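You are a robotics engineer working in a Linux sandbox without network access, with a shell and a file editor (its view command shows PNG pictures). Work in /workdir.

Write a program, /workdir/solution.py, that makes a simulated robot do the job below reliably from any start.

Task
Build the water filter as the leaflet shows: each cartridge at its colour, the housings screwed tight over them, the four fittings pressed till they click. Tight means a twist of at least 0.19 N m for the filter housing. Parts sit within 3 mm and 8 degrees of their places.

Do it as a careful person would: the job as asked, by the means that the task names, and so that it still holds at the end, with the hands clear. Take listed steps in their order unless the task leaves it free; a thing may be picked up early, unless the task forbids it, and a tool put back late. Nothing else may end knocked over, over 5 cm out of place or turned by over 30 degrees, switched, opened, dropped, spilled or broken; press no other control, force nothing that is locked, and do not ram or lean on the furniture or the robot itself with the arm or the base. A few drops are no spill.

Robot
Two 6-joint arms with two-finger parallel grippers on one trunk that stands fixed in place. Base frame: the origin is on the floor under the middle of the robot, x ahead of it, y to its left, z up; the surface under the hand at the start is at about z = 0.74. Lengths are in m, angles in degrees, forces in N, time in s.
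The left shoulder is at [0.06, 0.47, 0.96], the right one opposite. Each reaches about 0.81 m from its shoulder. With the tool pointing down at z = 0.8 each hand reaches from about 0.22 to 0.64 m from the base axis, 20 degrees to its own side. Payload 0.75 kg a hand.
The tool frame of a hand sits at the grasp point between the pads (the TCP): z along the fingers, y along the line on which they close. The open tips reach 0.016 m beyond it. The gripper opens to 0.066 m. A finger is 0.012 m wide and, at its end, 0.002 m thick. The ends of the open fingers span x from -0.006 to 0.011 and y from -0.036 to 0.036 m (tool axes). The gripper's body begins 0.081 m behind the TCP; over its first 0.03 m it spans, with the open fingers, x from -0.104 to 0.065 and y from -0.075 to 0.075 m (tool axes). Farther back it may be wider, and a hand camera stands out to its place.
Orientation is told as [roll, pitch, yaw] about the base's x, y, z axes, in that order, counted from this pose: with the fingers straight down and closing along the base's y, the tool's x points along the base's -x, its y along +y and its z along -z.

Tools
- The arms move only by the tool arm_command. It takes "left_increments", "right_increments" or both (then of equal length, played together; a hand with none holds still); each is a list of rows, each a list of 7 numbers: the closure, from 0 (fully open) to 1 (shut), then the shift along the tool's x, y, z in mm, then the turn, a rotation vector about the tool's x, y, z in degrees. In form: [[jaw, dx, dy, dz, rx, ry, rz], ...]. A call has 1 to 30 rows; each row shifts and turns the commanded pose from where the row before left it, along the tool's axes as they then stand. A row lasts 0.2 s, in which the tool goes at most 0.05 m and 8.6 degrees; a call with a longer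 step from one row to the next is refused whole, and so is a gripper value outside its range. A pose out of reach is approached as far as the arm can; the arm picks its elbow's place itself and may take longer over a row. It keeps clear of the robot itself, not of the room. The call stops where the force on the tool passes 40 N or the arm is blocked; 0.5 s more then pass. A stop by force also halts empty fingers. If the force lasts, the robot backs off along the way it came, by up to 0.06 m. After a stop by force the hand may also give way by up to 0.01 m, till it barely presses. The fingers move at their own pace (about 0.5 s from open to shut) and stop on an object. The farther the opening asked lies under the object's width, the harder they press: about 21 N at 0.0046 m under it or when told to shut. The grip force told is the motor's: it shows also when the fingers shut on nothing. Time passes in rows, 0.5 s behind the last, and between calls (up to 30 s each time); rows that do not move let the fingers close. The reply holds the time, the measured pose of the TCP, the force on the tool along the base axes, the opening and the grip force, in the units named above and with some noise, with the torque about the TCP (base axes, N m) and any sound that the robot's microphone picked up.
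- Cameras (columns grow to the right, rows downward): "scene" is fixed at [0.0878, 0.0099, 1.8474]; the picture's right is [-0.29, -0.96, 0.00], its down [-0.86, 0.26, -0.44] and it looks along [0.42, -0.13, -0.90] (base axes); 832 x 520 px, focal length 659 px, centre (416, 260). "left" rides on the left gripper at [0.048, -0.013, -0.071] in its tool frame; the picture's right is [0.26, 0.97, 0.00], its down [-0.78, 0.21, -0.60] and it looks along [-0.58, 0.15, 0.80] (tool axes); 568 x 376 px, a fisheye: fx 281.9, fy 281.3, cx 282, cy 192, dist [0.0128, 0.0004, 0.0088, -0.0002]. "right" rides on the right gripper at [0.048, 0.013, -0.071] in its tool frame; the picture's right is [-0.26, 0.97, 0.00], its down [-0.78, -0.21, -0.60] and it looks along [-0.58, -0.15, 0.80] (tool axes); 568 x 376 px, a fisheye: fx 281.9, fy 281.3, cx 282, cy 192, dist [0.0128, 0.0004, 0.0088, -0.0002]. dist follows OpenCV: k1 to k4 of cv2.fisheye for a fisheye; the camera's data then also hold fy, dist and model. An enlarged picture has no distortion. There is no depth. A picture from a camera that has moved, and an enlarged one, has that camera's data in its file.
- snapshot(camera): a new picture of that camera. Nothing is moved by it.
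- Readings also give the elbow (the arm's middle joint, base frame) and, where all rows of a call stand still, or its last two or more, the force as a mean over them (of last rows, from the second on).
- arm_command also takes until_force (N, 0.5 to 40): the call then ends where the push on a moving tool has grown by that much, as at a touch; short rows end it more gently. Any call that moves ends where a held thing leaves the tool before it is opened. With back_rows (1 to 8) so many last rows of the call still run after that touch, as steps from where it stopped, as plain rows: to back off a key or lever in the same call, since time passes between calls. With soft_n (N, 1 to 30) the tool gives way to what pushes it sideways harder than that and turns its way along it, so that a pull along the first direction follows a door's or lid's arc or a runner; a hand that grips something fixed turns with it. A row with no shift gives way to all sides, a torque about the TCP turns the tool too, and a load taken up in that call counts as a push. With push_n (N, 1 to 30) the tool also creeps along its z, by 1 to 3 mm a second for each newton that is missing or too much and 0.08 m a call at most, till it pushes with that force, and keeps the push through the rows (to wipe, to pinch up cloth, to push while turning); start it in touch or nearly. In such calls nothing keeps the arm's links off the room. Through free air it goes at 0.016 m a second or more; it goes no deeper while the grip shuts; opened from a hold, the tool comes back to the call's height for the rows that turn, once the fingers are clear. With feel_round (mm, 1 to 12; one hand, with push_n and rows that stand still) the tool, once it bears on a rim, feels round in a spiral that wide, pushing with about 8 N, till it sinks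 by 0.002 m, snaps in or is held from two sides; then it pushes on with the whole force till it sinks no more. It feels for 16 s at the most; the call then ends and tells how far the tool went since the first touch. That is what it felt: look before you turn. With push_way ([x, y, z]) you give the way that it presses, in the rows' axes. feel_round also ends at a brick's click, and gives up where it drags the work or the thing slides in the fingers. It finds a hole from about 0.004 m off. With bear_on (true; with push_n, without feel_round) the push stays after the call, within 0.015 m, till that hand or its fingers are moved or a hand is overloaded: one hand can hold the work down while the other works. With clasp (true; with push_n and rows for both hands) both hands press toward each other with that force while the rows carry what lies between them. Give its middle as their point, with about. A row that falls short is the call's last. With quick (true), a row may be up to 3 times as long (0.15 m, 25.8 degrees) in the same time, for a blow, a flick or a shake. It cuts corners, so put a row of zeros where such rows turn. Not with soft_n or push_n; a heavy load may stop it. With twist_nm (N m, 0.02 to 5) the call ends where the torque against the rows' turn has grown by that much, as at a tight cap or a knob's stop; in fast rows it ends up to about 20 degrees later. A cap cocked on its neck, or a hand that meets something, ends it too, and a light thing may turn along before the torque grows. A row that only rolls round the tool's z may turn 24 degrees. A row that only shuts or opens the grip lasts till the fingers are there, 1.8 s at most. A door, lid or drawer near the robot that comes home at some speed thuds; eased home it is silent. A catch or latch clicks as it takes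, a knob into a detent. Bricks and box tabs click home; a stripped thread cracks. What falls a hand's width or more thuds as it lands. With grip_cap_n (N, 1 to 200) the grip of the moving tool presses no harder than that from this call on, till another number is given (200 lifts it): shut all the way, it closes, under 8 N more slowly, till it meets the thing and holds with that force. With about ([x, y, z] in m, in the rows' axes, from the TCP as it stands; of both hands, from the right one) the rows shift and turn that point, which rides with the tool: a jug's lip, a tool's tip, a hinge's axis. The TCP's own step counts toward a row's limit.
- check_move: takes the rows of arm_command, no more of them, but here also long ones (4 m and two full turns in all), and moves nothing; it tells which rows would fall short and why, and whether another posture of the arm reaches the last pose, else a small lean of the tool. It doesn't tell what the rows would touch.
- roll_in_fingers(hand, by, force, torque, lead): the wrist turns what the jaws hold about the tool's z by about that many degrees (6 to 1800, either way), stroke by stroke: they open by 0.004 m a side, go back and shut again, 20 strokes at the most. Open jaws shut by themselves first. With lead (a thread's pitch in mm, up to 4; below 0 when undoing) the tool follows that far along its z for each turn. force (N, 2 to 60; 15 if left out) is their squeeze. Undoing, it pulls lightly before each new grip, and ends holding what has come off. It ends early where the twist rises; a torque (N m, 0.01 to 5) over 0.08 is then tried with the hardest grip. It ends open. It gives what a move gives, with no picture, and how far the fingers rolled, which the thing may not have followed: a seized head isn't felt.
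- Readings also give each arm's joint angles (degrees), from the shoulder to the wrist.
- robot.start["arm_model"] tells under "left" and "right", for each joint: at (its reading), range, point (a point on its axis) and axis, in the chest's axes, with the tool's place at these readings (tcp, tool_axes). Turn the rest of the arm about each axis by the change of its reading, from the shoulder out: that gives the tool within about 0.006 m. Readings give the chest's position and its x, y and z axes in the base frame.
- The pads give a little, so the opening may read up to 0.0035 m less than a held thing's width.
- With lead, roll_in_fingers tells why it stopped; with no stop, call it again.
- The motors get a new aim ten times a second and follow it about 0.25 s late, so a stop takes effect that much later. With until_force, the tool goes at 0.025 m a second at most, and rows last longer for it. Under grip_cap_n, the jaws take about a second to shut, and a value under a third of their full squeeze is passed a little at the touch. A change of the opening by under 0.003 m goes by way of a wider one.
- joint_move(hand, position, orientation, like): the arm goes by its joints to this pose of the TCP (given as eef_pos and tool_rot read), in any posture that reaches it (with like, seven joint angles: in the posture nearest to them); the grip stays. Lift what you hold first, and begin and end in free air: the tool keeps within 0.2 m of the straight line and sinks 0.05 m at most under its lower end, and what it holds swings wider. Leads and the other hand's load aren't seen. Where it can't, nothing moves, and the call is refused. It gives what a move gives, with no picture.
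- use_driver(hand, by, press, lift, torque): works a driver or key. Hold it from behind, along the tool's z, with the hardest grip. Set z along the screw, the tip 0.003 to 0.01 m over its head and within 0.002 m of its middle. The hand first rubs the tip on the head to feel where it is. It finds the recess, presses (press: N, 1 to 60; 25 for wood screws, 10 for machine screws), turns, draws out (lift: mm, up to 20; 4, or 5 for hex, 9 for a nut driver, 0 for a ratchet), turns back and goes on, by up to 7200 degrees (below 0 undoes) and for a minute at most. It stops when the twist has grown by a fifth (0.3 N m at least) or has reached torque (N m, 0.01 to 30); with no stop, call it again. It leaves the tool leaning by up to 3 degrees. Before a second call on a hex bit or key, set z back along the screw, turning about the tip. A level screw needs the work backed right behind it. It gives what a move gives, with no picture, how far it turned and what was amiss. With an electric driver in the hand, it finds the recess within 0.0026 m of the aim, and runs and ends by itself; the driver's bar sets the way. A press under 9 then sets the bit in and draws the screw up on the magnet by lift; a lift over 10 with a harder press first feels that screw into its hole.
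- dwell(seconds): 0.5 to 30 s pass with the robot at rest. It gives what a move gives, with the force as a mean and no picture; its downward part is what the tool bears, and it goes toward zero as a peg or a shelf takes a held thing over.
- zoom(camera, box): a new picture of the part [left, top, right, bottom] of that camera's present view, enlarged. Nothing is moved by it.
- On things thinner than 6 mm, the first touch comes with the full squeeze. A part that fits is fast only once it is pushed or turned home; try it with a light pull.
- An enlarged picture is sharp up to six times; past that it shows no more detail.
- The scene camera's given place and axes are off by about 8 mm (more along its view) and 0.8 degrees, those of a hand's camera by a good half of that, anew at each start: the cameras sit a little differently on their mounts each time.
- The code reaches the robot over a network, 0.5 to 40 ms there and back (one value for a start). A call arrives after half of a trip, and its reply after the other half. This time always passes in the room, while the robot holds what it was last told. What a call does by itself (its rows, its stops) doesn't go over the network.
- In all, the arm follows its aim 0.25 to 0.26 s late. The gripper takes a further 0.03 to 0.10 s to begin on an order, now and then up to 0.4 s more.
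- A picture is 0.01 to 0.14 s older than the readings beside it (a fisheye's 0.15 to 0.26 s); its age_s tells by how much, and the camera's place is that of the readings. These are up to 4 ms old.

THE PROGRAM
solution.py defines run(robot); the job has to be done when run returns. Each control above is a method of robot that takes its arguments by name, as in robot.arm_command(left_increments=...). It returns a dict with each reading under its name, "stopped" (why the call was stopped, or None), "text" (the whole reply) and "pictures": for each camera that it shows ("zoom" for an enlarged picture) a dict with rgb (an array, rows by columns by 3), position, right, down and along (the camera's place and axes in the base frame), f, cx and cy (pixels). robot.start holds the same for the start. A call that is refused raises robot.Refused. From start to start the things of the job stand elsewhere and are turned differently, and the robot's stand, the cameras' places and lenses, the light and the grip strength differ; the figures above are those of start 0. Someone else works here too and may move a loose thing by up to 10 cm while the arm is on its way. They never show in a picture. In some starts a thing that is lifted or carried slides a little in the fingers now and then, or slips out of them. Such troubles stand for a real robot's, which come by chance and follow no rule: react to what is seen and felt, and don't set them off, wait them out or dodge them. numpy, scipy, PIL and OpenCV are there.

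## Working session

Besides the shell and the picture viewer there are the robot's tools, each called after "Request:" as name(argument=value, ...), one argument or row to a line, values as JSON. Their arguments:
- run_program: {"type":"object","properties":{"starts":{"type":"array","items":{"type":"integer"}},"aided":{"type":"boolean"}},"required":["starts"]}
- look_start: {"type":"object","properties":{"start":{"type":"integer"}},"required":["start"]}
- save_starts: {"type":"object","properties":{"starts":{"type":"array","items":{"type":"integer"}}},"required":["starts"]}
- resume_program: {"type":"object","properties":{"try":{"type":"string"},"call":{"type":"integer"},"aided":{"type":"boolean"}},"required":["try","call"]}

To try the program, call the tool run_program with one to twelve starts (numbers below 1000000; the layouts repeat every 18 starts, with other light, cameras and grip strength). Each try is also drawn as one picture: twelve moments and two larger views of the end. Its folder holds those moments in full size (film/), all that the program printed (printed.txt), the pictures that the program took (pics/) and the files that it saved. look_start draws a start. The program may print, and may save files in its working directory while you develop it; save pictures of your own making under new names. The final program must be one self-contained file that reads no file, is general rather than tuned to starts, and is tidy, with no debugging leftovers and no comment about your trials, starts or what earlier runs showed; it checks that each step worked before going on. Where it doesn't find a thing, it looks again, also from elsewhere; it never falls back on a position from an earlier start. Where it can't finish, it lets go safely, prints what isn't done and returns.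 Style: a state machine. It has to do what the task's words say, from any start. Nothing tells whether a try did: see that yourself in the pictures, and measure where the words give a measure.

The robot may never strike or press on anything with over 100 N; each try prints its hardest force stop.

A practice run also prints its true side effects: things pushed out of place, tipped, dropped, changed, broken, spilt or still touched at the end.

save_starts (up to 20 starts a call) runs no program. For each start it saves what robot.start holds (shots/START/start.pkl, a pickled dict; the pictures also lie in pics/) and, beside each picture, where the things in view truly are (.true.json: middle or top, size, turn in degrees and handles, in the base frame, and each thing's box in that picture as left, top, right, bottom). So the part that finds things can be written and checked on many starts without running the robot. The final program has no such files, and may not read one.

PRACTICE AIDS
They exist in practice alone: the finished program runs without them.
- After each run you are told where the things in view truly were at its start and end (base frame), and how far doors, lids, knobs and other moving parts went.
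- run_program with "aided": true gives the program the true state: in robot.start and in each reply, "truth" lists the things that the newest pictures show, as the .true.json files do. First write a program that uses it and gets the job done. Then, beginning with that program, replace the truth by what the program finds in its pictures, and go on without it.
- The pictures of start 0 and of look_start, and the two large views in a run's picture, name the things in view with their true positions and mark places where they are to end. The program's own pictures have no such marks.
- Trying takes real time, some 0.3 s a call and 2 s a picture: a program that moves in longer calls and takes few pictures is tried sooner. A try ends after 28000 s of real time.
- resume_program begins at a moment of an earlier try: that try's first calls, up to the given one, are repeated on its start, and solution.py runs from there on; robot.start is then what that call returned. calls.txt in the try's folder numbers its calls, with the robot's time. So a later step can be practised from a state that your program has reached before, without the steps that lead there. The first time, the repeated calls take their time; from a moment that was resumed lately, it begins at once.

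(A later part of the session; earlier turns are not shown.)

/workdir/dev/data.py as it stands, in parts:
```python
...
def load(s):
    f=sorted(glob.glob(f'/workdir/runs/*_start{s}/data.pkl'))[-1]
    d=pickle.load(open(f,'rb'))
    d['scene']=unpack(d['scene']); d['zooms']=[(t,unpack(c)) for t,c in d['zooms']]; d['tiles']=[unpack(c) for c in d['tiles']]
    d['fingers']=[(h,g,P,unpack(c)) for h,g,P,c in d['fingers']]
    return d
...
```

```bash
cd /workdir && cat src/a_geometry.py src/b_shape.py src/c_vision.py
```

```text
"""Builds the water filter with two arms, as a state machine over what the cameras show.

Every part has a shape model.  The scene camera finds the parts, the hand cameras measure each
part against the fingers or against the filter base, and a planner picks grasps that are in reach
and clear of everything else.  Lengths are in metres, angles in radians, poses are 4 x 4 matrices.
"""
import os

os.environ.setdefault("OPENBLAS_NUM_THREADS", "1")

from dataclasses import dataclass

import cv2
import numpy as np
from scipy.spatial import ConvexHull
from scipy.spatial.transform import Rotation

cv2.setNumThreads(1)

DEG = np.pi / 180
MM = 1e-3
UP = np.array([0.0, 0.0, 1.0])


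# ---------------------------------------------------------------------------------- geometry

def rot_x(a):
    c, s = np.cos(a), np.sin(a)
    return np.array([[1, 0, 0], [0, c, -s], [0, s, c]])


def rot_y(a):
    c, s = np.cos(a), np.sin(a)
    return np.array([[c, 0, s], [0, 1, 0], [-s, 0, c]])


def rot_z(a):
    c, s = np.cos(a), np.sin(a)
    return np.array([[c, -s, 0], [s, c, 0], [0, 0, 1]])


def rot(vector):
    return Rotation.from_rotvec(vector).as_matrix()


def rotvec(matrix):
    return Rotation.from_matrix(matrix).as_rotvec()


def frame(rotation=None, origin=(0, 0, 0)):
    pose = np.eye(4)
    if rotation is not None:
        pose[:3, :3] = rotation
    pose[:3, 3] = origin
    return pose


def shift(vector):
    return frame(None, vector)


def inverse(pose):
    return frame(pose[:3, :3].T, -pose[:3, :3].T @ pose[:3, 3])


def apply(pose, points):
    return np.asarray(points) @ pose[:3, :3].T + pose[:3, 3]


def norm(vectors):
    return np.sqrt(np.sum(np.square(vectors), axis=-1))


def unit(vectors):
    return vectors / np.maximum(norm(vectors), 1e-12)[..., None]


def angle_between(a, b):
    return np.arccos(np.clip(unit(a) @ unit(b), -1, 1))


def wrap(angle):
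    return (angle + np.pi) % (2 * np.pi) - np.pi


def heading(vector):
    return np.arctan2(vector[1], vector[0])


def turn_onto(a, b):
    """The least rotation that takes direction a to direction b."""
    return rot(unit(np.cross(a, b)) * angle_between(a, b))


def moved(pose, twist, pivot):
    """The pose, turned by twist[3:] about the pivot and shifted by twist[:3]."""
    turn = rot(twist[3:])
    return frame(turn, pivot + twist[:3] - turn @ pivot) @ pose


def blend(a, b, share):
    turn = rotvec(a[:3, :3].T @ b[:3, :3])
    return frame(a[:3, :3] @ rot(turn * share), a[:3, 3] + (b[:3, 3] - a[:3, 3]) * share)


def gap_between(a, b):
    """Distance and angle from one pose to another."""
    cosine = (np.sum(a[:3, :3] * b[:3, :3]) - 1) / 2
    return norm(a[:3, 3] - b[:3, 3]), np.arccos(np.clip(cosine, -1, 1))


# ------------------------------------------------------------------------------ shape models

class Shape:
    """A body of cones and convex hulls, with the edges by which a picture shows it.

    Sizes are given in millimetres.  An edge's tone is +1 where the body is brighter than what
    lies beside it, -1 where it is darker and 0 where that is not known.
    """

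    def __init__(self):
        self.cones, self.hulls, self.rings, self.lines = [], [], [], []

    def lathe(self, profile, origin=(0, 0, 0), axis=UP, tone=0, creases=(), shown=True):
        """Adds a body of revolution; profile lists (height, radius) from its foot upward."""
        origin, axis = np.array(origin) * MM, unit(np.array(axis, float))
        profile = np.array([(profile[0][0], 0), *profile, (profile[-1][0], 0)]) * MM
        normals = unit(np.diff(profile, axis=0)[:, ::-1] * [-1, 1])
        for (h0, r0), (h1, r1) in zip(profile, profile[1:]):
            if h1 > h0:
                self.cones.append((origin + axis * h0, axis, h1 - h0, r0, r1, tone if shown else None))
        for i, (height, radius) in enumerate(profile[1:-1]):
            below, above = normals[i], normals[i + 1]
            convex = below[0] * above[1] - below[1] * above[0] < 0
            if shown and (convex or i in creases):
                self.rings.append((origin + axis * height, axis, radius, tone, (below, above), i in creases))
        return self

    def ring(self, centre, radius, tone=0, axis=UP):
        self.rings.append((np.array(centre) * MM, np.array(axis, float), radius * MM, tone, None, True))
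        return self

    def line(self, corners, tone=0):
        """Adds a chain of edges, with the body on their left as seen from outside."""
        corners = np.array(corners) * MM
        self.lines += [(a, b, tone) for a, b in zip(corners, corners[1:])]
        return self

    def hull(self, corners):
        planes = ConvexHull(np.array(corners) * MM).equations
        self.hulls.append(np.unique(planes.round(7), axis=0))
        return self

    def box(self, low, high, tone=None):
        (x0, y0, z0), (x1, y1, z1) = low, high
        self.hull([(x, y, z) for x in (x0, x1) for y in (y0, y1) for z in (z0, z1)])
        if tone is not None:
            self.line([(x0, y0, z1), (x1, y0, z1), (x1, y1, z1), (x0, y1, z1), (x0, y0, z1)], tone)
        return self

    def edges(self, eye, spacing):
        """Points, tangents and tones of the edges that an eye at this place sees."""
        parts = []
        lines = list(self.lines)
        for foot, axis, length, r0, r1, tone in self.cones:
            to_eye = eye - foot
            across = to_eye - axis * (to_eye @ axis)
            cosine = (r0 + (r1 - r0) / length * (to_eye @ axis)) / max(norm(across), 1e-9)
            if tone is not None and abs(cosine) < 1:
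                across = unit(across)
                for side in (1, -1):
                    out = across * cosine + np.cross(axis, across) * side * np.sqrt(1 - cosine ** 2)
                    ends = (foot + out * r0, foot + axis * length + out * r1)
                    lines.append((*ends[::side], tone))
        for a, b, tone in lines:
            count = int(norm(b - a) / spacing + 0.5)
            shares = (np.arange(count)[:, None] + 0.5) / max(count, 1)
            parts.append((a + (b - a) * shares, np.tile(unit(b - a), (count, 1)), np.full(count, tone)))
        for centre, axis, radius, tone, faces, crease in self.rings:
            count = max(8, int(2 * np.pi * radius / spacing))
            angles = np.arange(count)[:, None] * 2 * np.pi / count
            first = unit(np.cross(axis, (0.3, 0.8, 0.5)))
            second = np.cross(axis, first)
            out = np.cos(angles) * first + np.sin(angles) * second
            points, tangents = centre + out * radius, np.cos(angles) * second - np.sin(angles) * first
            tones, keep = np.full(count, tone), np.ones(count, bool)
            if faces is not None:
                below, above = (np.sum((n[0] * axis + n[1] * out) * (eye - points), 1) > 0 for n in faces)
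                tangents[below & ~above] *= -1
                tones[below & above] = 0
                keep = (below != above) | (below & above & crease)
            parts.append((points[keep], tangents[keep], tones[keep]))
        points, tangents, tones = (np.concatenate(column) for column in zip(*parts))
        seen = ~self.hides(eye, points + unit(eye - points) * 0.3 * MM, -0.1 * MM)
        return points[seen], tangents[seen], tones[seen]

    def hides(self, eye, points, grow):
        """Which of the points the body, grown by this much, hides from the eye."""
        rays = points - eye
        hidden = np.zeros(len(points), bool)
        for foot, axis, length, r0, r1, _ in self.cones:
            start, slope = eye - foot, (r1 - r0) / length
            h0, climb = start @ axis, rays @ axis
            climb = np.where(np.abs(climb) < 1e-9, 1e-9, climb)
            pad = max(grow, 0)
            ends = (-pad - h0) / climb, (length + pad - h0) / climb
            near, far = np.maximum(np.minimum(*ends), 0), np.minimum(np.maximum(*ends), 1)
            radius = r0 + grow + slope * h0
            a = np.sum(rays * rays, 1) - climb ** 2 * (1 + slope ** 2)
            b = rays @ start - climb * (h0 + slope * radius)
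            c = start @ start - h0 ** 2 - radius ** 2
            vertex = np.clip(-b / np.where(np.abs(a) < 1e-12, 1e-12, a), near, far)
            least = np.minimum.reduce([(a * t + 2 * b) * t + c for t in (near, far, vertex)])
            hidden |= (near < far) & (least < 0)
        for planes in self.hulls:
            rate = rays @ planes[:, :3].T
            rate = np.where(np.abs(rate) < 1e-12, 1e-12, rate)
            cross = (grow - planes[:, 3] - planes[:, :3] @ eye) / rate
            near = np.where(rate < 0, cross, 0).max(1, initial=0)
            far = np.where(rate > 0, cross, 1).min(1, initial=1)
            hidden |= near < far
        return hidden

    def distance(self, points):
        """About how far each point is from the body; negative inside."""
        least = np.full(points.shape[:-1], np.inf)
        for foot, axis, length, r0, r1, _ in self.cones:
            offset = points - foot
            height = offset @ axis
            radial = np.sqrt(np.maximum(np.sum(offset * offset, -1) - height ** 2, 0))
            side = radial - r0 - (r1 - r0) * np.clip(height / length, 0, 1)
            end = np.maximum(-height, height - length)
            outside = np.hypot(np.maximum(side, 0), np.maximum(end, 0))
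            least = np.minimum(least, outside + np.minimum(np.maximum(side, end), 0))
        for planes in self.hulls:
            least = np.minimum(least, (points @ planes[:, :3].T + planes[:, 3]).max(-1))
        return least


# ------------------------------------------------------------------------------------ vision

class View:
    """A picture without distortion, and the pose of the camera that took it."""

    def __init__(self, picture, pose=None):
        self.rgb = picture["rgb"]
        self.focal, self.centre = picture["f"], np.array([picture["cx"], picture["cy"]])
        self.size = np.array(self.rgb.shape[1::-1])
        self.smooth = cv2.GaussianBlur(self.rgb.astype(np.float32), (0, 0), 0.7) + 25
        self.fields = {}
        self.pose = camera_pose(picture) if pose is None else pose

    @property
    def eye(self):
        return self.pose[:3, 3]

    def project(self, points):
        local = (points - self.eye) @ self.pose[:3, :3]
        return local[..., :2] / np.maximum(local[..., 2:], 1e-3) * self.focal + self.centre

    def rays(self, pixels):
        flat = (np.asarray(pixels) - self.centre) / self.focal
        return np.concatenate([flat, np.ones_like(flat[..., :1])], -1) @ self.pose[:3, :3].T

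    def on_level(self, pixels, height):
        rays = self.rays(pixels)
        return self.eye + rays * ((height - self.eye[2]) / rays[..., 2])[..., None]

    def contains(self, pixels, border=3):
        return np.all((pixels >= border) & (pixels < self.size - border), -1)

    def pixel_size(self, point):
        return max((point - self.eye) @ self.pose[:3, 2], 0.03) / self.focal

    def sample(self, image, pixels):
        pixels = pixels.astype(np.float32)
        return cv2.remap(image, pixels[..., 0], pixels[..., 1], cv2.INTER_LINEAR, borderMode=cv2.BORDER_REPLICATE)

    def edge_field(self, blur):
        """Thin edges as doubled-angle vectors, spread so that a line scores 1 on itself."""
        if None not in self.fields:
            gx, gy = (cv2.Sobel(self.smooth, cv2.CV_32F, *order, scale=1 / 8) for order in ((1, 0), (0, 1)))
            cos2, sin2 = np.mean(gx * gx - gy * gy, 2), np.mean(2 * gx * gy, 2)
            contrast = np.sqrt(np.mean((gx * gx + gy * gy) / self.smooth ** 2, 2))
            power = np.hypot(cos2, sin2) + 1e-12
            angle = np.arctan2(sin2, cos2) / 2
            x, y = np.meshgrid(*(np.arange(n, dtype=np.float32) for n in self.size))
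            ahead, behind = (cv2.remap(power, x + k * np.cos(angle), y + k * np.sin(angle), cv2.INTER_LINEAR) for k in (1, -1))
            weight = np.clip((contrast - 0.008) / 0.022, 0, 1) * (power >= ahead) * (power >= behind)
            self.fields[None] = np.dstack([cos2, sin2]) * (weight / power)[..., None]
        if blur not in self.fields:
            field = cv2.GaussianBlur(self.fields[None], (0, 0), blur) * np.float32(2.5 * blur)
            self.fields[blur] = field / np.maximum(norm(field), 1)[..., None]
        return self.fields[blur]


def camera_pose(picture):
    axes = np.column_stack([picture["right"], picture["down"], picture["along"]])
    return frame(Rotation.from_matrix(axes).as_matrix(), picture["position"])


@dataclass
class Match:
    pose: np.ndarray
    support: float      # share of the visible edge points that lie on an edge of the picture
    count: int          # visible edge points
    strain: float       # how far the pose lies from the guess, in standard deviations
    information: np.ndarray


def spread(across, height=None, tilt=0.0, yaw=None):
    """Columns that span the uncertainty of a pose, as twists."""
    return np.diag([across, across, across if height is None else height, tilt, tilt, tilt if yaw is None else yaw])


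class Fitter:
    """Fits the pose of a rigid group of shapes to the edges of one picture."""

    def __init__(self, view, members, pivot, hiders=()):
        self.view, self.members, self.pivot, self.hiders = view, members, np.asarray(pivot), hiders

    def outline(self, pose, step=5.0, border=3):
        view = self.view
        spacing = step * view.pixel_size(apply(pose, self.pivot))
        placed = [(shape, pose @ at) for shape, at in self.members]
        parts = []
        for i, (shape, at) in enumerate(placed):
            points, tangents, tones = shape.edges(apply(inverse(at), view.eye), spacing)
            points, tangents = apply(at, points), tangents @ at[:3, :3].T
            keep = view.contains(view.project(points), border) & ((points - view.eye) @ view.pose[:3, 2] > 0.015)
            for other, where, grow in [(*m, 0.5 * MM) for m in placed[:i] + placed[i + 1:]] + list(self.hiders):
                back = inverse(where)
                keep[keep] = ~other.hides(apply(back, view.eye), apply(back, points[keep]), grow)
            parts.append((points[keep], tangents[keep], tones[keep]))
        return [np.concatenate(column) for column in zip(*parts)]

    def directions(self, points, tangents):
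        pixels = self.view.project(points)
        return pixels, unit(self.view.project(points + tangents * 1e-4) - pixels)

    def scores(self, points, tangents, twists, pivot, blur):
        """How well the outline lies on edges of the picture after each of these twists."""
        view = self.view
        turns, to_camera = rot(twists[:, 3:]), view.pose[:3, :3]
        axes = (turns.transpose(0, 2, 1) @ to_camera).astype(np.float32)
        offset = ((pivot + twists[:, :3] - view.eye) @ to_camera).astype(np.float32)
        local = (points - pivot).astype(np.float32) @ axes + offset[:, None]
        flat = local[..., :2] / np.maximum(local[..., 2:], np.float32(0.01))
        along = tangents.astype(np.float32) @ axes
        dx, dy = (along[..., k] - flat[..., k] * along[..., 2] for k in (0, 1))
        pixels = flat * np.float32(view.focal) + view.centre.astype(np.float32)
        field = cv2.remap(view.edge_field(blur), pixels[..., 0], pixels[..., 1], cv2.INTER_NEAREST)
        return np.mean((field[..., 0] * (dy * dy - dx * dx) - field[..., 1] * 2 * dx * dy) / (dx * dx + dy * dy + 1e-9), 1)

    def search(self, guess, doubt, effort=1.0, keep=3):
        """The likeliest poses within the doubt about the guess, by a shrinking random search."""
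        points, tangents, _ = self.outline(guess)
        if len(points) < 12:
            return []
        chosen = np.linspace(0, len(points) - 1, min(len(points), 120)).astype(int)
        points, tangents = points[chosen], tangents[chosen]
        pivot = apply(guess, self.pivot)
        random = np.random.default_rng(1)
        steps = random.standard_normal((int(3000 * effort), doubt.shape[1])) * 1.2
        steps[0] = 0
        slopes = (self.slopes(points, self.directions(points, tangents)[1], pivot) @ doubt)
        values, vectors = np.linalg.eigh(slopes.T @ slopes / len(points))
        pixels = np.sqrt(np.maximum(values, 1e-9))
        blurs = [blur for blur in (12, 6, 3) if blur < pixels.max() * 0.6] + [1.5]
        for blur in blurs:
            for _ in range(2):
                merit = self.scores(points, tangents, steps @ doubt.T, pivot, blur) - 0.004 * np.sum(steps ** 2, 1)
                order = np.argsort(-merit)
                best = self.distinct(steps[order[:400]], vectors * pixels, blur, 24)
                stride = vectors * np.minimum(blur * 0.7 / pixels, 0.7)
                steps = np.vstack([best, np.repeat(best, 36, 0) + random.standard_normal((36 * len(best), len(pixels))) @ stride.T])
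        return [moved(guess, doubt @ step, pivot) for step in self.distinct(best, vectors * pixels, 3.0, keep)]

    @staticmethod
    def distinct(steps, metric, apart, count):
        places, kept = steps @ metric, []
        free = np.ones(len(steps), bool)
        while free.any() and len(kept) < count:
            kept.append(np.argmax(free))
            free &= norm(places - places[kept[-1]]) > apart
        return steps[kept]

    def slopes(self, points, along, pivot):
        """Pixels by which each edge point moves across its edge, per unit of twist."""
        view = self.view
        local = (points - view.eye) @ view.pose[:3, :3]
        across = np.column_stack([-along[:, 1], along[:, 0]])
        rate = np.column_stack([across, -np.sum(across * local[:, :2], 1) / local[:, 2]]) * (view.focal / local[:, 2:])
        rate = rate @ view.pose[:3, :3].T
        return np.hstack([rate, np.cross(points - pivot, rate)])

    def offsets(self, pixels, along, tones, reach):
        """For each edge point, how far across it the picture's edge lies, and how clear it is."""
        across = np.column_stack([-along[:, 1], along[:, 0]])
        steps = np.arange(-reach - 2, reach + 2.1, 0.5)
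        grid = pixels[:, None] + across[:, None] * steps[:, None]
        profile = sum(self.view.sample(self.view.smooth, grid + k * along[:, None]) for k in (-1.5, 0, 1.5)) / 3
        rise = (profile[:, 4:] - profile[:, :-4]) / 2
        steep = norm(rise)
        clear = norm(rise / profile[:, 2:-2])[:, 1:-1] / np.sqrt(3)
        fits = (rise[:, 1:-1] @ np.float32([0.25, 0.25, 0.5])) * tones[:, None] <= 0
        left, middle, right = steep[:, :-2], steep[:, 1:-1], steep[:, 2:]
        peak = (middle >= left) & (middle > right) & fits & (clear > 0.01)
        merit = peak * np.minimum(clear, 0.15) ** 0.7 * np.exp(-(steps[3:-3] / (reach + 0.5)) ** 2)
        best = np.arange(len(pixels)), merit.argmax(1)
        left, middle, right, found = left[best], middle[best], right[best], merit[best] > 0
        offset = steps[3:-3][best[1]] + 0.25 * (left - right) / np.minimum(left - 2 * middle + right, -1e-9)
        return np.where(found, offset, 0), found * np.minimum(clear[best] / 0.035, 1)

    def refine(self, start, guess, doubt, reaches=(5, 3, 2)):
        pivot = apply(guess, self.pivot)
        twist = np.concatenate([apply(start, self.pivot) - pivot, rotvec(start[:3, :3] @ guess[:3, :3].T)])
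        step = np.linalg.lstsq(doubt, twist, rcond=None)[0]
        pose = moved(guess, doubt @ step, pivot)
        noise = max(0.4, 0.1 * MM / self.view.pixel_size(pivot))
        for reach in reaches:
            points, tangents, tones = self.outline(pose)
            if len(points) < 12:
                return Match(pose, 0.0, len(points), 0.0, np.zeros((6, 6)))
            pixels, along = self.directions(points, tangents)
            offset, clear = self.offsets(pixels, along, tones, reach * max(1.0, noise / 0.7))
            slopes = self.slopes(points, along, apply(pose, self.pivot))
            rates, change = slopes @ doubt, np.zeros(len(step))
            for width in (2.0, 1.3, 0.9, 0.7):
                miss = (offset - rates @ change) / (width * reach * max(1.0, noise / 0.7))
                weight = clear * np.maximum(1 - miss ** 2, 0) ** 2 / noise ** 2 * min(1, 40 / len(points))
                normal = rates.T @ (rates * weight[:, None]) + np.eye(len(step))
                change = np.linalg.solve(normal, rates.T @ (weight * offset) - step)
            step = step + change
            pose = moved(guess, doubt @ step, pivot)
        support = np.mean(clear * np.exp(-0.5 * ((offset - rates @ change) / (2 * noise)) ** 2))
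        return Match(pose, support, len(points), norm(step), slopes.T @ (slopes * weight[:, None]))

    def fit(self, guess, doubt, effort=1.0):
        matches = [self.refine(start, guess, doubt) for start in self.search(guess, doubt, effort)]
        if not matches:
            return Match(guess, 0.0, 0, 0.0, np.zeros((6, 6)))
        best = max(matches, key=lambda match: match.support - 0.003 * match.strain ** 2)
        return self.refine(best.pose, guess, doubt, (3, 2))
```

```bash
cd /workdir && cat dev/kin.py dev/data.py dev/shapefit.py dev/fit_base.py dev/fit_cal.py
```

```text
import numpy as np
from scipy.spatial.transform import Rotation as Rot
D=np.pi/180
R0=np.diag([-1.,1,-1])
M0=np.array([[0,0,1.],[0,1,0],[-1,0,0]])
SH={'left':np.array([0.06,0.47,0.96]),'right':np.array([0.06,-0.47,0.96])}
L1=np.hypot(0.05955,0.3); A1=np.arctan2(0.05955,0.3); L2=0.3; L3=0.2
LO=np.array([-175,-104,2,-175,-105,-175])*D; HI=np.array([175,70,178,175,126,175])*D
def rx(a): c,s=np.cos(a),np.sin(a); return np.array([[1,0,0],[0,c,-s],[0,s,c]])
def ry(a): c,s=np.cos(a),np.sin(a); return np.array([[c,0,s],[0,1,0],[-s,0,c]])
def rz(a): c,s=np.cos(a),np.sin(a); return np.array([[c,-s,0],[s,c,0],[0,0,1]])
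def T(R=np.eye(3),p=(0,0,0)):
    m=np.eye(4); m[:3,:3]=R; m[:3,3]=p; return m
def inv(m): return T(m[:3,:3].T,-m[:3,:3].T@m[:3,3])
def rv(R): return Rot.from_matrix(R).as_rotvec()
def ex(v): return Rot.from_rotvec(v).as_matrix()
def fk(h,q):
    A=rz(q[0]); e=SH[h]+A@ry(q[1]+A1)@[0,0,L1]
    B=A@ry(q[1]+q[2]-np.pi/2); w=e+B[:,0]*L2
    R=B@rx(q[3])@ry(q[4])@rx(q[5])@M0
    return T(R,w+R[:,2]*L3)
def ik(h,m,near=None):
    R=m[:3,:3]; w=m[:3,3]-R[:,2]*L3-SH[h]
    a=np.arctan2(w[1],w[0]); r=np.hypot(w[0],w[1]); d=np.hypot(r,w[2])
    if d>L1+L2-1e-4: return None
    up=np.arctan2(w[2],r)+np.arccos((L1*L1+d*d-L2*L2)/(2*L1*d))
    q1=np.pi/2-up-A1
    pitch=np.arctan2(L1*np.sin(up)-w[2],r-L1*np.cos(up))
    W=(rz(a)@ry(pitch)).T@R@M0.T
    b=np.arccos(np.clip(W[0,0],-1,1))
    s=[np.array([a,q1,pitch+np.pi/2-q1,np.arctan2(k*W[1,0],-k*W[2,0]),k*b,np.arctan2(k*W[0,1],k*W[0,2])]) for k in (1,-1)]
    if near is None: return s[0]
    return min(s,key=lambda q:np.abs(q-near).sum())
def pose(r,h): return T(Rot.from_euler('xyz',r[h+'_tool_rot'],degrees=True).as_matrix()@R0,r[h+'_eef_pos'])
def joints(r,h):
    q=np.array(r[h+'_joint angles'])[[0,1,3,4,5,6]]*D
    return q*([-1,1,1,-1,1,-1] if h=='left' else 1)
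def tool(yaw,lean=0,roll=0):
    return rz(yaw*D)@ry(-lean*D)@R0@rz(roll*D)
def proj(c,p):
    d=np.array(p)-c['position']; return np.stack([d@c['right'],d@c['down']],-1)/(d@c['along'])[...,None]*c['f']+[c['cx'],c['cy']]
class Arm:
    def __init__(s,robot,h):
        s.rb=robot; s.h=h; s.r=robot.start; s.cmd=pose(s.r,h); s.jaw=0
    @property
    def P(s): return pose(s.r,s.h)
    @property
    def q(s): return joints(s.r,s.h)
    def play(s,path,**k):
        rows=[]
        for m in path:
            d=inv(s.cmd)@m; s.cmd=m
            rows.append([s.jaw,*(d[:3,3]*1000).tolist(),*(rv(d[:3,:3])/D).tolist()])
        for i in range(0,len(rows),30):
            s.r=s.rb.arm_command(**{s.h+'_increments':rows[i:i+30]},**k)
            if s.r['stopped']: print('STOP',s.r['stopped'])
        return s.r
    def line(s,m,step=0.035,turn=8,**k):
        a=s.cmd; w=rv(a[:3,:3].T@m[:3,:3]); d=m[:3,3]-a[:3,3]
        n=int(max(np.linalg.norm(d)/step,np.linalg.norm(w)/D/turn))+1
        return s.play([T(a[:3,:3]@ex(w*t),a[:3,3]+d*t) for t in np.arange(1,n+1)/n],**k)
    def go(s,m,**k):
        a=ik(s.h,s.cmd,s.q); b=ik(s.h,m,a)
        assert b is not None
        ps=[fk(s.h,a+(b-a)*t) for t in np.linspace(0,1,200)]
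        path=[]; last=ps[0]
        for p in ps[1:]:
            d=inv(last)@p
            if np.linalg.norm(d[:3,3])>0.04 or np.linalg.norm(rv(d[:3,:3]))>7*D: path.append(p); last=p
        return s.play(path+[m],**k)
    def grip(s,j,**k):
        s.jaw=j; return s.play([s.cmd],**k)
import pickle,cv2,glob,numpy as np
def unpack(c):
    c=dict(c)
    if c['rgb'].ndim<3: c['rgb']=cv2.imdecode(c['rgb'],1)
    return c
def load(s):
    f=sorted(glob.glob(f'/workdir/runs/*_start{s}/data.pkl'))[-1]
    d=pickle.load(open(f,'rb'))
    d['scene']=unpack(d['scene']); d['zooms']=[(t,unpack(c)) for t,c in d['zooms']]; d['tiles']=[unpack(c) for c in d['tiles']]
    d['fingers']=[(h,g,P,unpack(c)) for h,g,P,c in d['fingers']]
    return d
def avail(): return sorted({int(f.split('_start')[1].split('/')[0]) for f in glob.glob('/workdir/runs/*_start*/data.pkl')})
def grid(ims,cols,out='/workdir/pics/a.png',scale=1):
    ims=[cv2.resize(i,None,fx=scale,fy=scale,interpolation=cv2.INTER_AREA) if scale!=1 else i for i in ims]
    h=max(i.shape[0] for i in ims); w=max(i.shape[1] for i in ims)
    W=np.zeros((h*((len(ims)+cols-1)//cols),w*cols,3),np.uint8)
    for k,i in enumerate(ims): W[(k//cols)*h:(k//cols)*h+i.shape[0],(k%cols)*w:(k%cols)*w+i.shape[1]]=i
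    cv2.imwrite(out,W[...,::-1])
from kin import rz,proj,D
def ortho(c,ctr,yaw,z,half,ppm,hy=None):
    hy=hy or half
    g=(np.arange(int(half*2*ppm*1000))-half*ppm*1000)/ppm/1000; k=(np.arange(int(hy*2*ppm*1000))-hy*ppm*1000)/ppm/1000
    U,V=np.meshgrid(g,-k); R=rz(yaw*D)
    P=np.stack([U,V,0*U],-1)@R.T+[ctr[0],ctr[1],z]
    x=proj(c,P).astype(np.float32)
    return cv2.remap(c['rgb'],x[...,0],x[...,1],cv2.INTER_CUBIC)
from core import *
import data
def draw(F,pose,step=5.0,crop=True,size=400,gamma=1):
    v=F.view; p,t,tn=F.outline(pose,step); im=(255*(v.rgb/255.)**gamma).astype(np.uint8)
    if len(p)==0: return cv2.resize(im,(size,size))
    px,al=F.directions(p,t); off,cl=F.offsets(px,al,tn,3)
    lo,hi=px.min(0),px.max(0); c=(lo+hi)/2; h=max(hi-lo)*0.6+5
    if not crop: c=v.size/2; h=max(v.size)/2
    k=size/(2*h); im=cv2.warpAffine(im,np.array([[k,0,size/2-k*c[0]],[0,k,size/2-k*c[1]]]),(size,size),flags=cv2.INTER_CUBIC if k>1 else cv2.INTER_AREA)
    for x,o,w in zip(px,off,cl):
        cv2.circle(im,tuple(np.int32(((x-c)*k+size/2)*16)),14,(0,255,0) if w>0.5 and abs(o)<1 else (255,255,0) if w>0.5 else (255,0,255),-1,cv2.LINE_AA,4)
    return im
def shapefit(make,par,free,items,iters=6,reach=(4,3,3,2,2,2)):
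    """items: [view,pose,guess,doubt,hiders]; make(par)->Shape. joint GN over shape params and poses."""
    par=dict(par)
    for it in range(iters):
        S=make(par); H=np.eye(len(free))/3.0**2; g=np.zeros(len(free)); sup=[]
        alt=[make({**par,k:par[k]+0.05}) for k in free]
        for item in items:
            v,pose,guess,doubt,hid=item
            F=Fitter(v,[(S,np.eye(4))],(0,0,0),hid); m=F.refine(pose,guess,doubt,(reach[it],2)); item[1]=pose=m.pose; sup.append(m.support)
            p,t,tn=F.outline(pose,2.5); px,al=F.directions(p,t); off,cl=F.offsets(px,al,tn,reach[it])
            n=np.c_[-al[:,1],al[:,0]]; J=[]
            for A in alt:
                p2,t2,_=Fitter(v,[(A,np.eye(4))],(0,0,0),hid).outline(pose,2.5)
                d=norm(p[:,None]-p2[None])+0.003*(1-t@t2.T); j=d.argmin(1)
                q=p2[j]+t2[j]*np.sum((p-p2[j])*t2[j],1)[:,None]
                col=np.sum((v.project(q)-px)*n,1)/0.05; col[norm(q-p)>0.12e-3]=0; J.append(col)
            J=np.array(J).T; Jp=F.slopes(p,al,pose[:3,3])@doubt
            w=cl*np.maximum(1-(off/(reach[it]+.5))**2,0)**2
            A=Jp.T@(Jp*w[:,None])+np.eye(Jp.shape[1]); B=Jp.T@(J*w[:,None])
            H+=J.T@(J*w[:,None])-B.T@np.linalg.solve(A,B); g+=J.T@(w*off)-B.T@np.linalg.solve(A,Jp.T@(w*off))
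        dx=np.linalg.solve(H,g)
        for k,x in zip(free,dx): par[k]+=float(np.clip(x,-1,1))
    sd=np.sqrt(np.diag(np.linalg.inv(H)))
    print(' '.join(f'{k}={par[k]:.2f}({s:.2f})' for k,s in zip(free,sd)),'| support',np.round(sup,2))
    return par
from shapefit import *
import time
def make(p):
    S=Shape().box((-130,-62,-p['h']),(130,62,0),1)
    S.line([(130,-62,-p['h']),(-130,-62,-p['h']),(-130,62,-p['h']),(130,62,-p['h']),(130,-62,-p['h'])],0)
    for x in (-p['bx'],0,p['bx']):
        S.lathe([(0,p['or']),(p['oh'],p['or'])],(x,p['by'],0),tone=-1)
        S.lathe([(0,p['br']),(p['bh'],p['br'])],(x,p['by'],0))
        S.lathe([(p['bh'],p['sr']),(p['s1'],p['sr']),(p['s2'],p['sr2'])],(x,p['by'],0),tone=-1)
    for x in (p['x0'],p['x1'],p['x3']): S.ring((x,p['hy'],0),p['hr'],-1)
    S.lathe([(0,p['tr']),(p['t1'],p['tr']),(p['t2'],p['tr2'])],(p['x2'],p['hy'],0),tone=-1)
    return S
par=dict(h=26,bx=86,by=25,oh=1.5,br=24,bh=12,sr=6.5,s1=25,s2=29,sr2=4,x0=-104,x1=-43,x2=43,x3=104,hy=-38,hr=5.5,tr=4,t1=12,t2=14,tr2=2.5); par['or']=27
items=[]
for s in data.avail():
    d=data.load(s)
    for t,c in d['zooms']:
        if t['name']=='filter base':
            v=View(c); g=frame(rot_z(t['yaw']*DEG),[*t['centre'][:2],0.779]); db=spread(0.012,0.012,0.015,0.02)
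            t0=time.time(); m=Fitter(v,[(make(par),np.eye(4))],(0,0,0)).fit(g,db); print(s,round(time.time()-t0,2),m.support,m.count,np.round((m.pose-g)[:3,3]*1000,1))
            items.append([v,m.pose,g,db,()])
par=shapefit(make,par,list(par),items)
par=shapefit(make,par,list(par),items)
data.grid([draw(Fitter(i[0],[(make(par),np.eye(4))],(0,0,0)),i[1],size=700) for i in items[:4:3]],2)
from shapefit import *
import time,pickle,kin
src=open('fit_base.py').read(); exec(src[src.index('def make'):src.index('par=dict')])
par=dict(h=26.5,bx=86,by=24,oh=1.7,br=23.6,bh=9.7,sr=6.3,s1=21.3,s2=26,sr2=3.5,x0=-104,x1=-43,x2=43,x3=104,hy=-38,hr=5.5,tr=4,t1=12,t2=14,tr2=2.5); par['or']=26.7
S=make(par); out=[]; items=[]; ims=[]
for s in (2,6,8,10,15):
    log,truth=pickle.load(open(f'../runs/007_start{s}/calib.pkl','rb'))
    t=[t for t in truth if t['name']=='filter base'][0]
    g=frame(rot_z(t['yaw']*DEG),[*t['centre'][:2],t['centre'][2]+0.002]); row=[]
    for h,tag,cmd,r,c in log:
        if not isinstance(tag,str): continue
        v=View(data.unpack(c)); P=kin.pose(r,h)
        piv=apply(inverse(g),P[:3,3]-P[:3,2]*0.0)
        F=Fitter(v,[(S,np.eye(4))],piv); db=spread(0.010,0.010,3*DEG)
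        m=F.fit(g,db,2); m=F.refine(m.pose,m.pose,db)
        true=g@inverse(m.pose)@P; e=inverse(P)@true
        row.append(f'{m.support:.2f}')
        out.append(dict(s=s,h=h,tag=tag,cmd=cmd,r=r,P=P,C=v.pose,CB=inverse(v.pose)@m.pose,g=g,sup=m.support,n=m.count,m=m))
        if s in (8,) : print(h,tag,f'{m.support:.2f}',m.count,np.round((true-P)[:3,3]*1000,1),np.round(rotvec(true[:3,:3]@P[:3,:3].T)/DEG,1),np.round(kin.joints(r,h)/DEG),np.round((kin.ik(h,cmd,kin.joints(r,h))-kin.ik(h,P,kin.joints(r,h)))/DEG,1))
        if m.support>0.55 and tag=='pose' and len(out)%3==0: items.append([v,m.pose,m.pose,db,()])
        if s==8 and len(ims)<6: ims.append(draw(F,m.pose,crop=False,size=450))
    print(s,' '.join(row))
pickle.dump(out,open('cal.pkl','wb'))
data.grid(ims,3)
print(len(items))
par=shapefit(make,par,list(par),items[:24],iters=4)
```

View /workdir/start0/pics/000_scene.png

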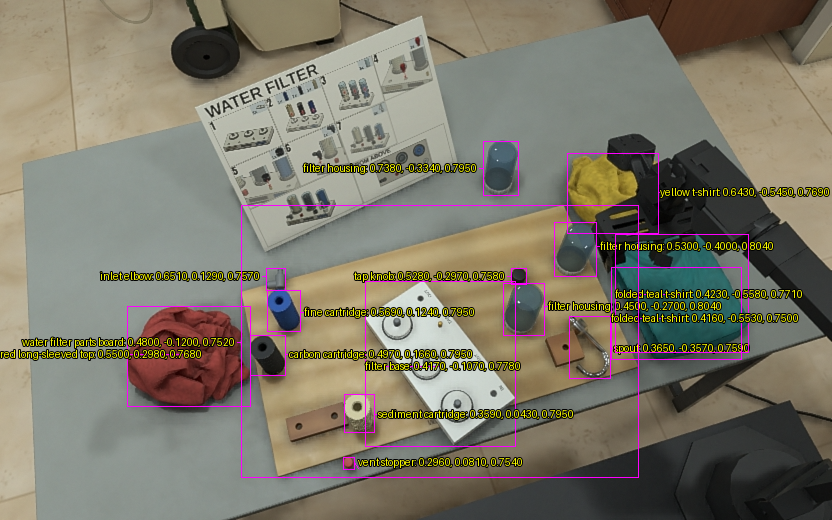

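```bash
cd /workdir && python3 -c "
import json,glob
for s in range(18):
    f=glob.glob(f'shots/{s}/pics/*scene*.true.json')[0]
    t=json.load(open(f))
    if s==0: print(json.dumps(t)[:1500])
    T=t if isinstance(t,list) else t.get('things',t)
    o=[]
    for x in T:
        n=x['name']
        if any(k in n for k in ('base','cartridge','housing','stopper','knob','elbow','spout')):
            c=x.get('centre') or x.get('top')
            o.append('%s %.2f,%.2f%s'%(n.replace('filter ','').replace(' cartridge','')[:4],c[0],c[1],(' y%d'%x['yaw']) if 'base' in n else ''))
    print(s,' | '.join(o))
"
```

```text
{"time_s": 0.0, "things": [{"name": "filter base", "centre": [0.417, -0.107, 0.778], "size": [0.26, 0.124, 0.059], "yaw": 19.0, "tilt": 0, "foot_top_z": [0.749, 0.808], "box": [365, 281, 515, 446]}, {"name": "sediment cartridge", "centre": [0.359, 0.043, 0.795], "size": [0.039, 0.039, 0.092], "yaw": -155.0, "tilt": 0, "foot_top_z": [0.749, 0.841], "box": [344, 394, 374, 432]}, {"name": "carbon cartridge", "centre": [0.497, 0.166, 0.795], "size": [0.039, 0.039, 0.092], "yaw": 13.0, "tilt": 0, "foot_top_z": [0.749, 0.841], "box": [250, 335, 285, 375]}, {"name": "fine cartridge", "centre": [0.569, 0.124, 0.795], "size": [0.039, 0.039, 0.092], "yaw": 22.0, "tilt": 0, "foot_top_z": [0.749, 0.841], "box": [267, 290, 300, 331]}, {"name": "filter housing", "centre": [0.45, -0.27, 0.804], "size": [0.056, 0.056, 0.111], "yaw": 97.0, "tilt": 0, "foot_top_z": [0.749, 0.86], "box": [503, 283, 544, 335]}, {"name": "filter housing", "centre": [0.53, -0.4, 0.804], "size": [0.056, 0.056, 0.111], "yaw": -90.0, "tilt": 0, "foot_top_z": [0.749, 0.86], "box": [554, 222, 596, 276]}, {"name": "filter housing", "centre": [0.738, -0.334, 0.795], "size": [0.056, 0.056, 0.111], "yaw": 111.0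, "tilt": 0, "foot_top_z": [0.74, 0.851], "box": [483, 141, 518, 195]}, {"name": "vent stopper", "centre": [0.296, 0.081, 0.754], "size": [0.016, 0.016, 0.029], "yaw": -150.0, "tilt": 0, "foot_top_z": [0.74, 0.769], "box": [343, 457, 354, 469]}, {"name": "tap knob", "centre": [0.528, -0.297, 0.758], "size": [0.026, 0
0 base 0.42,-0.11 y19 | sedi 0.36,0.04 | carb 0.50,0.17 | fine 0.57,0.12 | hous 0.45,-0.27 | hous 0.53,-0.40 | hous 0.74,-0.33 | vent 0.30,0.08 | tap  0.53,-0.30 | inle 0.65,0.13 | spou 0.36,-0.36
1 base 0.42,-0.17 y-93 | sedi 0.47,0.05 | carb 0.54,0.12 | fine 0.68,0.09 | hous 0.50,-0.40 | hous 0.58,-0.45 | hous 0.78,-0.30 | vent 0.43,0.12 | tap  0.34,-0.37 | inle 0.58,0.04 | spou 0.51,-0.17
2 base 0.59,-0.22 y-29 | sedi 0.47,0.02 | carb 0.56,0.06 | fine 0.64,0.01 | hous 0.49,-0.40 | hous 0.53,-0.50 | hous 0.65,-0.40 | vent 0.30,-0.30 | tap  0.29,-0.11 | inle 0.30,0.12 | spou 0.35,-0.15
3 base 0.59,-0.02 y-24 | sedi 0.42,0.17 | carb 0.55,0.20 | fine 0.63,0.18 | hous 0.47,-0.27 | hous 0.53,-0.35 | hous 0.64,-0.19 | vent 0.29,-0.07 | tap  0.34,-0.07 | inle 0.30,-0.14 | spou 0.55,-0.28
4 base 0.40,-0.22 y-164 | sedi 0.38,0.03 | carb 0.50,0.10 | fine 0.56,-0.01 | hous 0.45,-0.36 | hous 0.48,-0.45 | hous 0.65,-0.33 | vent 0.29,-0.07 | tap  0.25,0.03 | inle 0.48,-0.00 | spou 0.61,-0.21
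5 base 0.49,-0.07 y169 | sedi 0.56,0.14 | carb 0.58,0.20 | fine 0.65,0.07 | hous 0.49,-0.32 | hous 0.58,-0.35 | hous 0.69,-0.24 | vent 0.36,0.09 | tap  0.74,-0.31 | inle 0.46,0.24 | spou 0.58,-0.29
6 base 0.54,-0.12 y-171 | sedi 0.37,0.07 | carb 0.46,0.09 | fine 0.59,0.06 | hous 0.44,-0.33 | hous 0.48,-0.45 | hous 0.68,-0.37 | vent 0.51,0.13 | tap  0.34,-0.14 | inle 0.26,-0.04 | spou 0.34,-0.26
7 base 0.59,-0.08 y-20 | sedi 0.44,0.17 | carb 0.52,0.19 | fine 0.59,0.07 | hous 0.48,-0.23 | hous 0.53,-0.35 | hous 0.57,-0.27 | vent 0.39,-0.18 | tap  0.72,-0.24 | inle 0.42,0.08 | spou 0.31,-0.31
8 base 0.53,-0.12 y-90 | sedi 0.46,0.05 | carb 0.53,0.14 | fine 0.63,0.03 | hous 0.44,-0.34 | hous 0.53,-0.40 | hous 0.56,-0.30 | vent 0.43,0.15 | tap  0.32,-0.08 | inle 0.43,-0.03 | spou 0.33,-0.19
9 base 0.59,-0.09 y176 | sedi 0.38,0.03 | carb 0.52,0.12 | fine 0.58,0.04 | hous 0.49,-0.26 | hous 0.52,-0.40 | hous 0.62,-0.27 | vent 0.47,0.17 | tap  0.58,-0.39 | inle 0.39,-0.08 | spou 0.37,-0.39
10 base 0.47,-0.17 y-90 | sedi 0.45,0.02 | carb 0.54,0.09 | fine 0.65,-0.03 | hous 0.41,-0.34 | hous 0.48,-0.45 | hous 0.65,-0.35 | vent 0.32,-0.05 | tap  0.25,-0.12 | inle 0.42,0.07 | spou 0.31,-0.30
11 base 0.44,-0.18 y-3 | sedi 0.46,0.07 | carb 0.58,0.12 | fine 0.68,0.11 | hous 0.50,-0.32 | hous 0.53,-0.40 | hous 0.71,-0.32 | vent 0.40,-0.02 | tap  0.29,-0.31 | inle 0.33,-0.03 | spou 0.63,-0.19
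12 base 0.45,-0.15 y15 | sedi 0.43,0.08 | carb 0.55,0.17 | fine 0.59,0.03 | hous 0.44,-0.30 | hous 0.53,-0.40 | hous 0.62,-0.34 | vent 0.40,0.22 | tap  0.64,-0.14 | inle 0.32,0.12 | spou 0.63,-0.21
13 base 0.53,-0.06 y173 | sedi 0.43,0.13 | carb 0.53,0.15 | fine 0.62,0.11 | hous 0.47,-0.29 | hous 0.49,-0.40 | hous 0.59,-0.29 | vent 0.40,0.18 | tap  0.43,-0.20 | inle 0.52,0.09 | spou 0.36,-0.07
14 base 0.57,-0.07 y-90 | sedi 0.50,0.10 | carb 0.54,0.22 | fine 0.69,0.17 | hous 0.50,-0.33 | hous 0.64,-0.35 | hous 0.69,-0.22 | vent 0.46,-0.13 | tap  0.34,-0.09 | inle 0.39,0.06 | spou 0.40,-0.06
15 base 0.49,-0.12 y-2 | sedi 0.43,-0.00 | carb 0.48,0.12 | fine 0.50,0.05 | hous 0.41,-0.34 | hous 0.48,-0.45 | hous 0.57,-0.25 | vent 0.63,0.04 | tap  0.30,-0.47 | inle 0.29,-0.23 | spou 0.26,-0.10
16 base 0.38,-0.23 y12 | sedi 0.37,-0.06 | carb 0.48,0.07 | fine 0.55,-0.05 | hous 0.40,-0.39 | hous 0.48,-0.45 | hous 0.58,-0.38 | vent 0.44,-0.01 | tap  0.66,-0.21 | inle 0.59,0.04 | spou 0.31,-0.36
17 base 0.53,-0.07 y-90 | sedi 0.40,0.09 | carb 0.53,0.16 | fine 0.60,0.10 | hous 0.47,-0.25 | hous 0.56,-0.31 | hous 0.71,-0.20 | vent 0.29,-0.10 | tap  0.32,-0.03 | inle 0.69,0.15 | spou 0.32,-0.14
```

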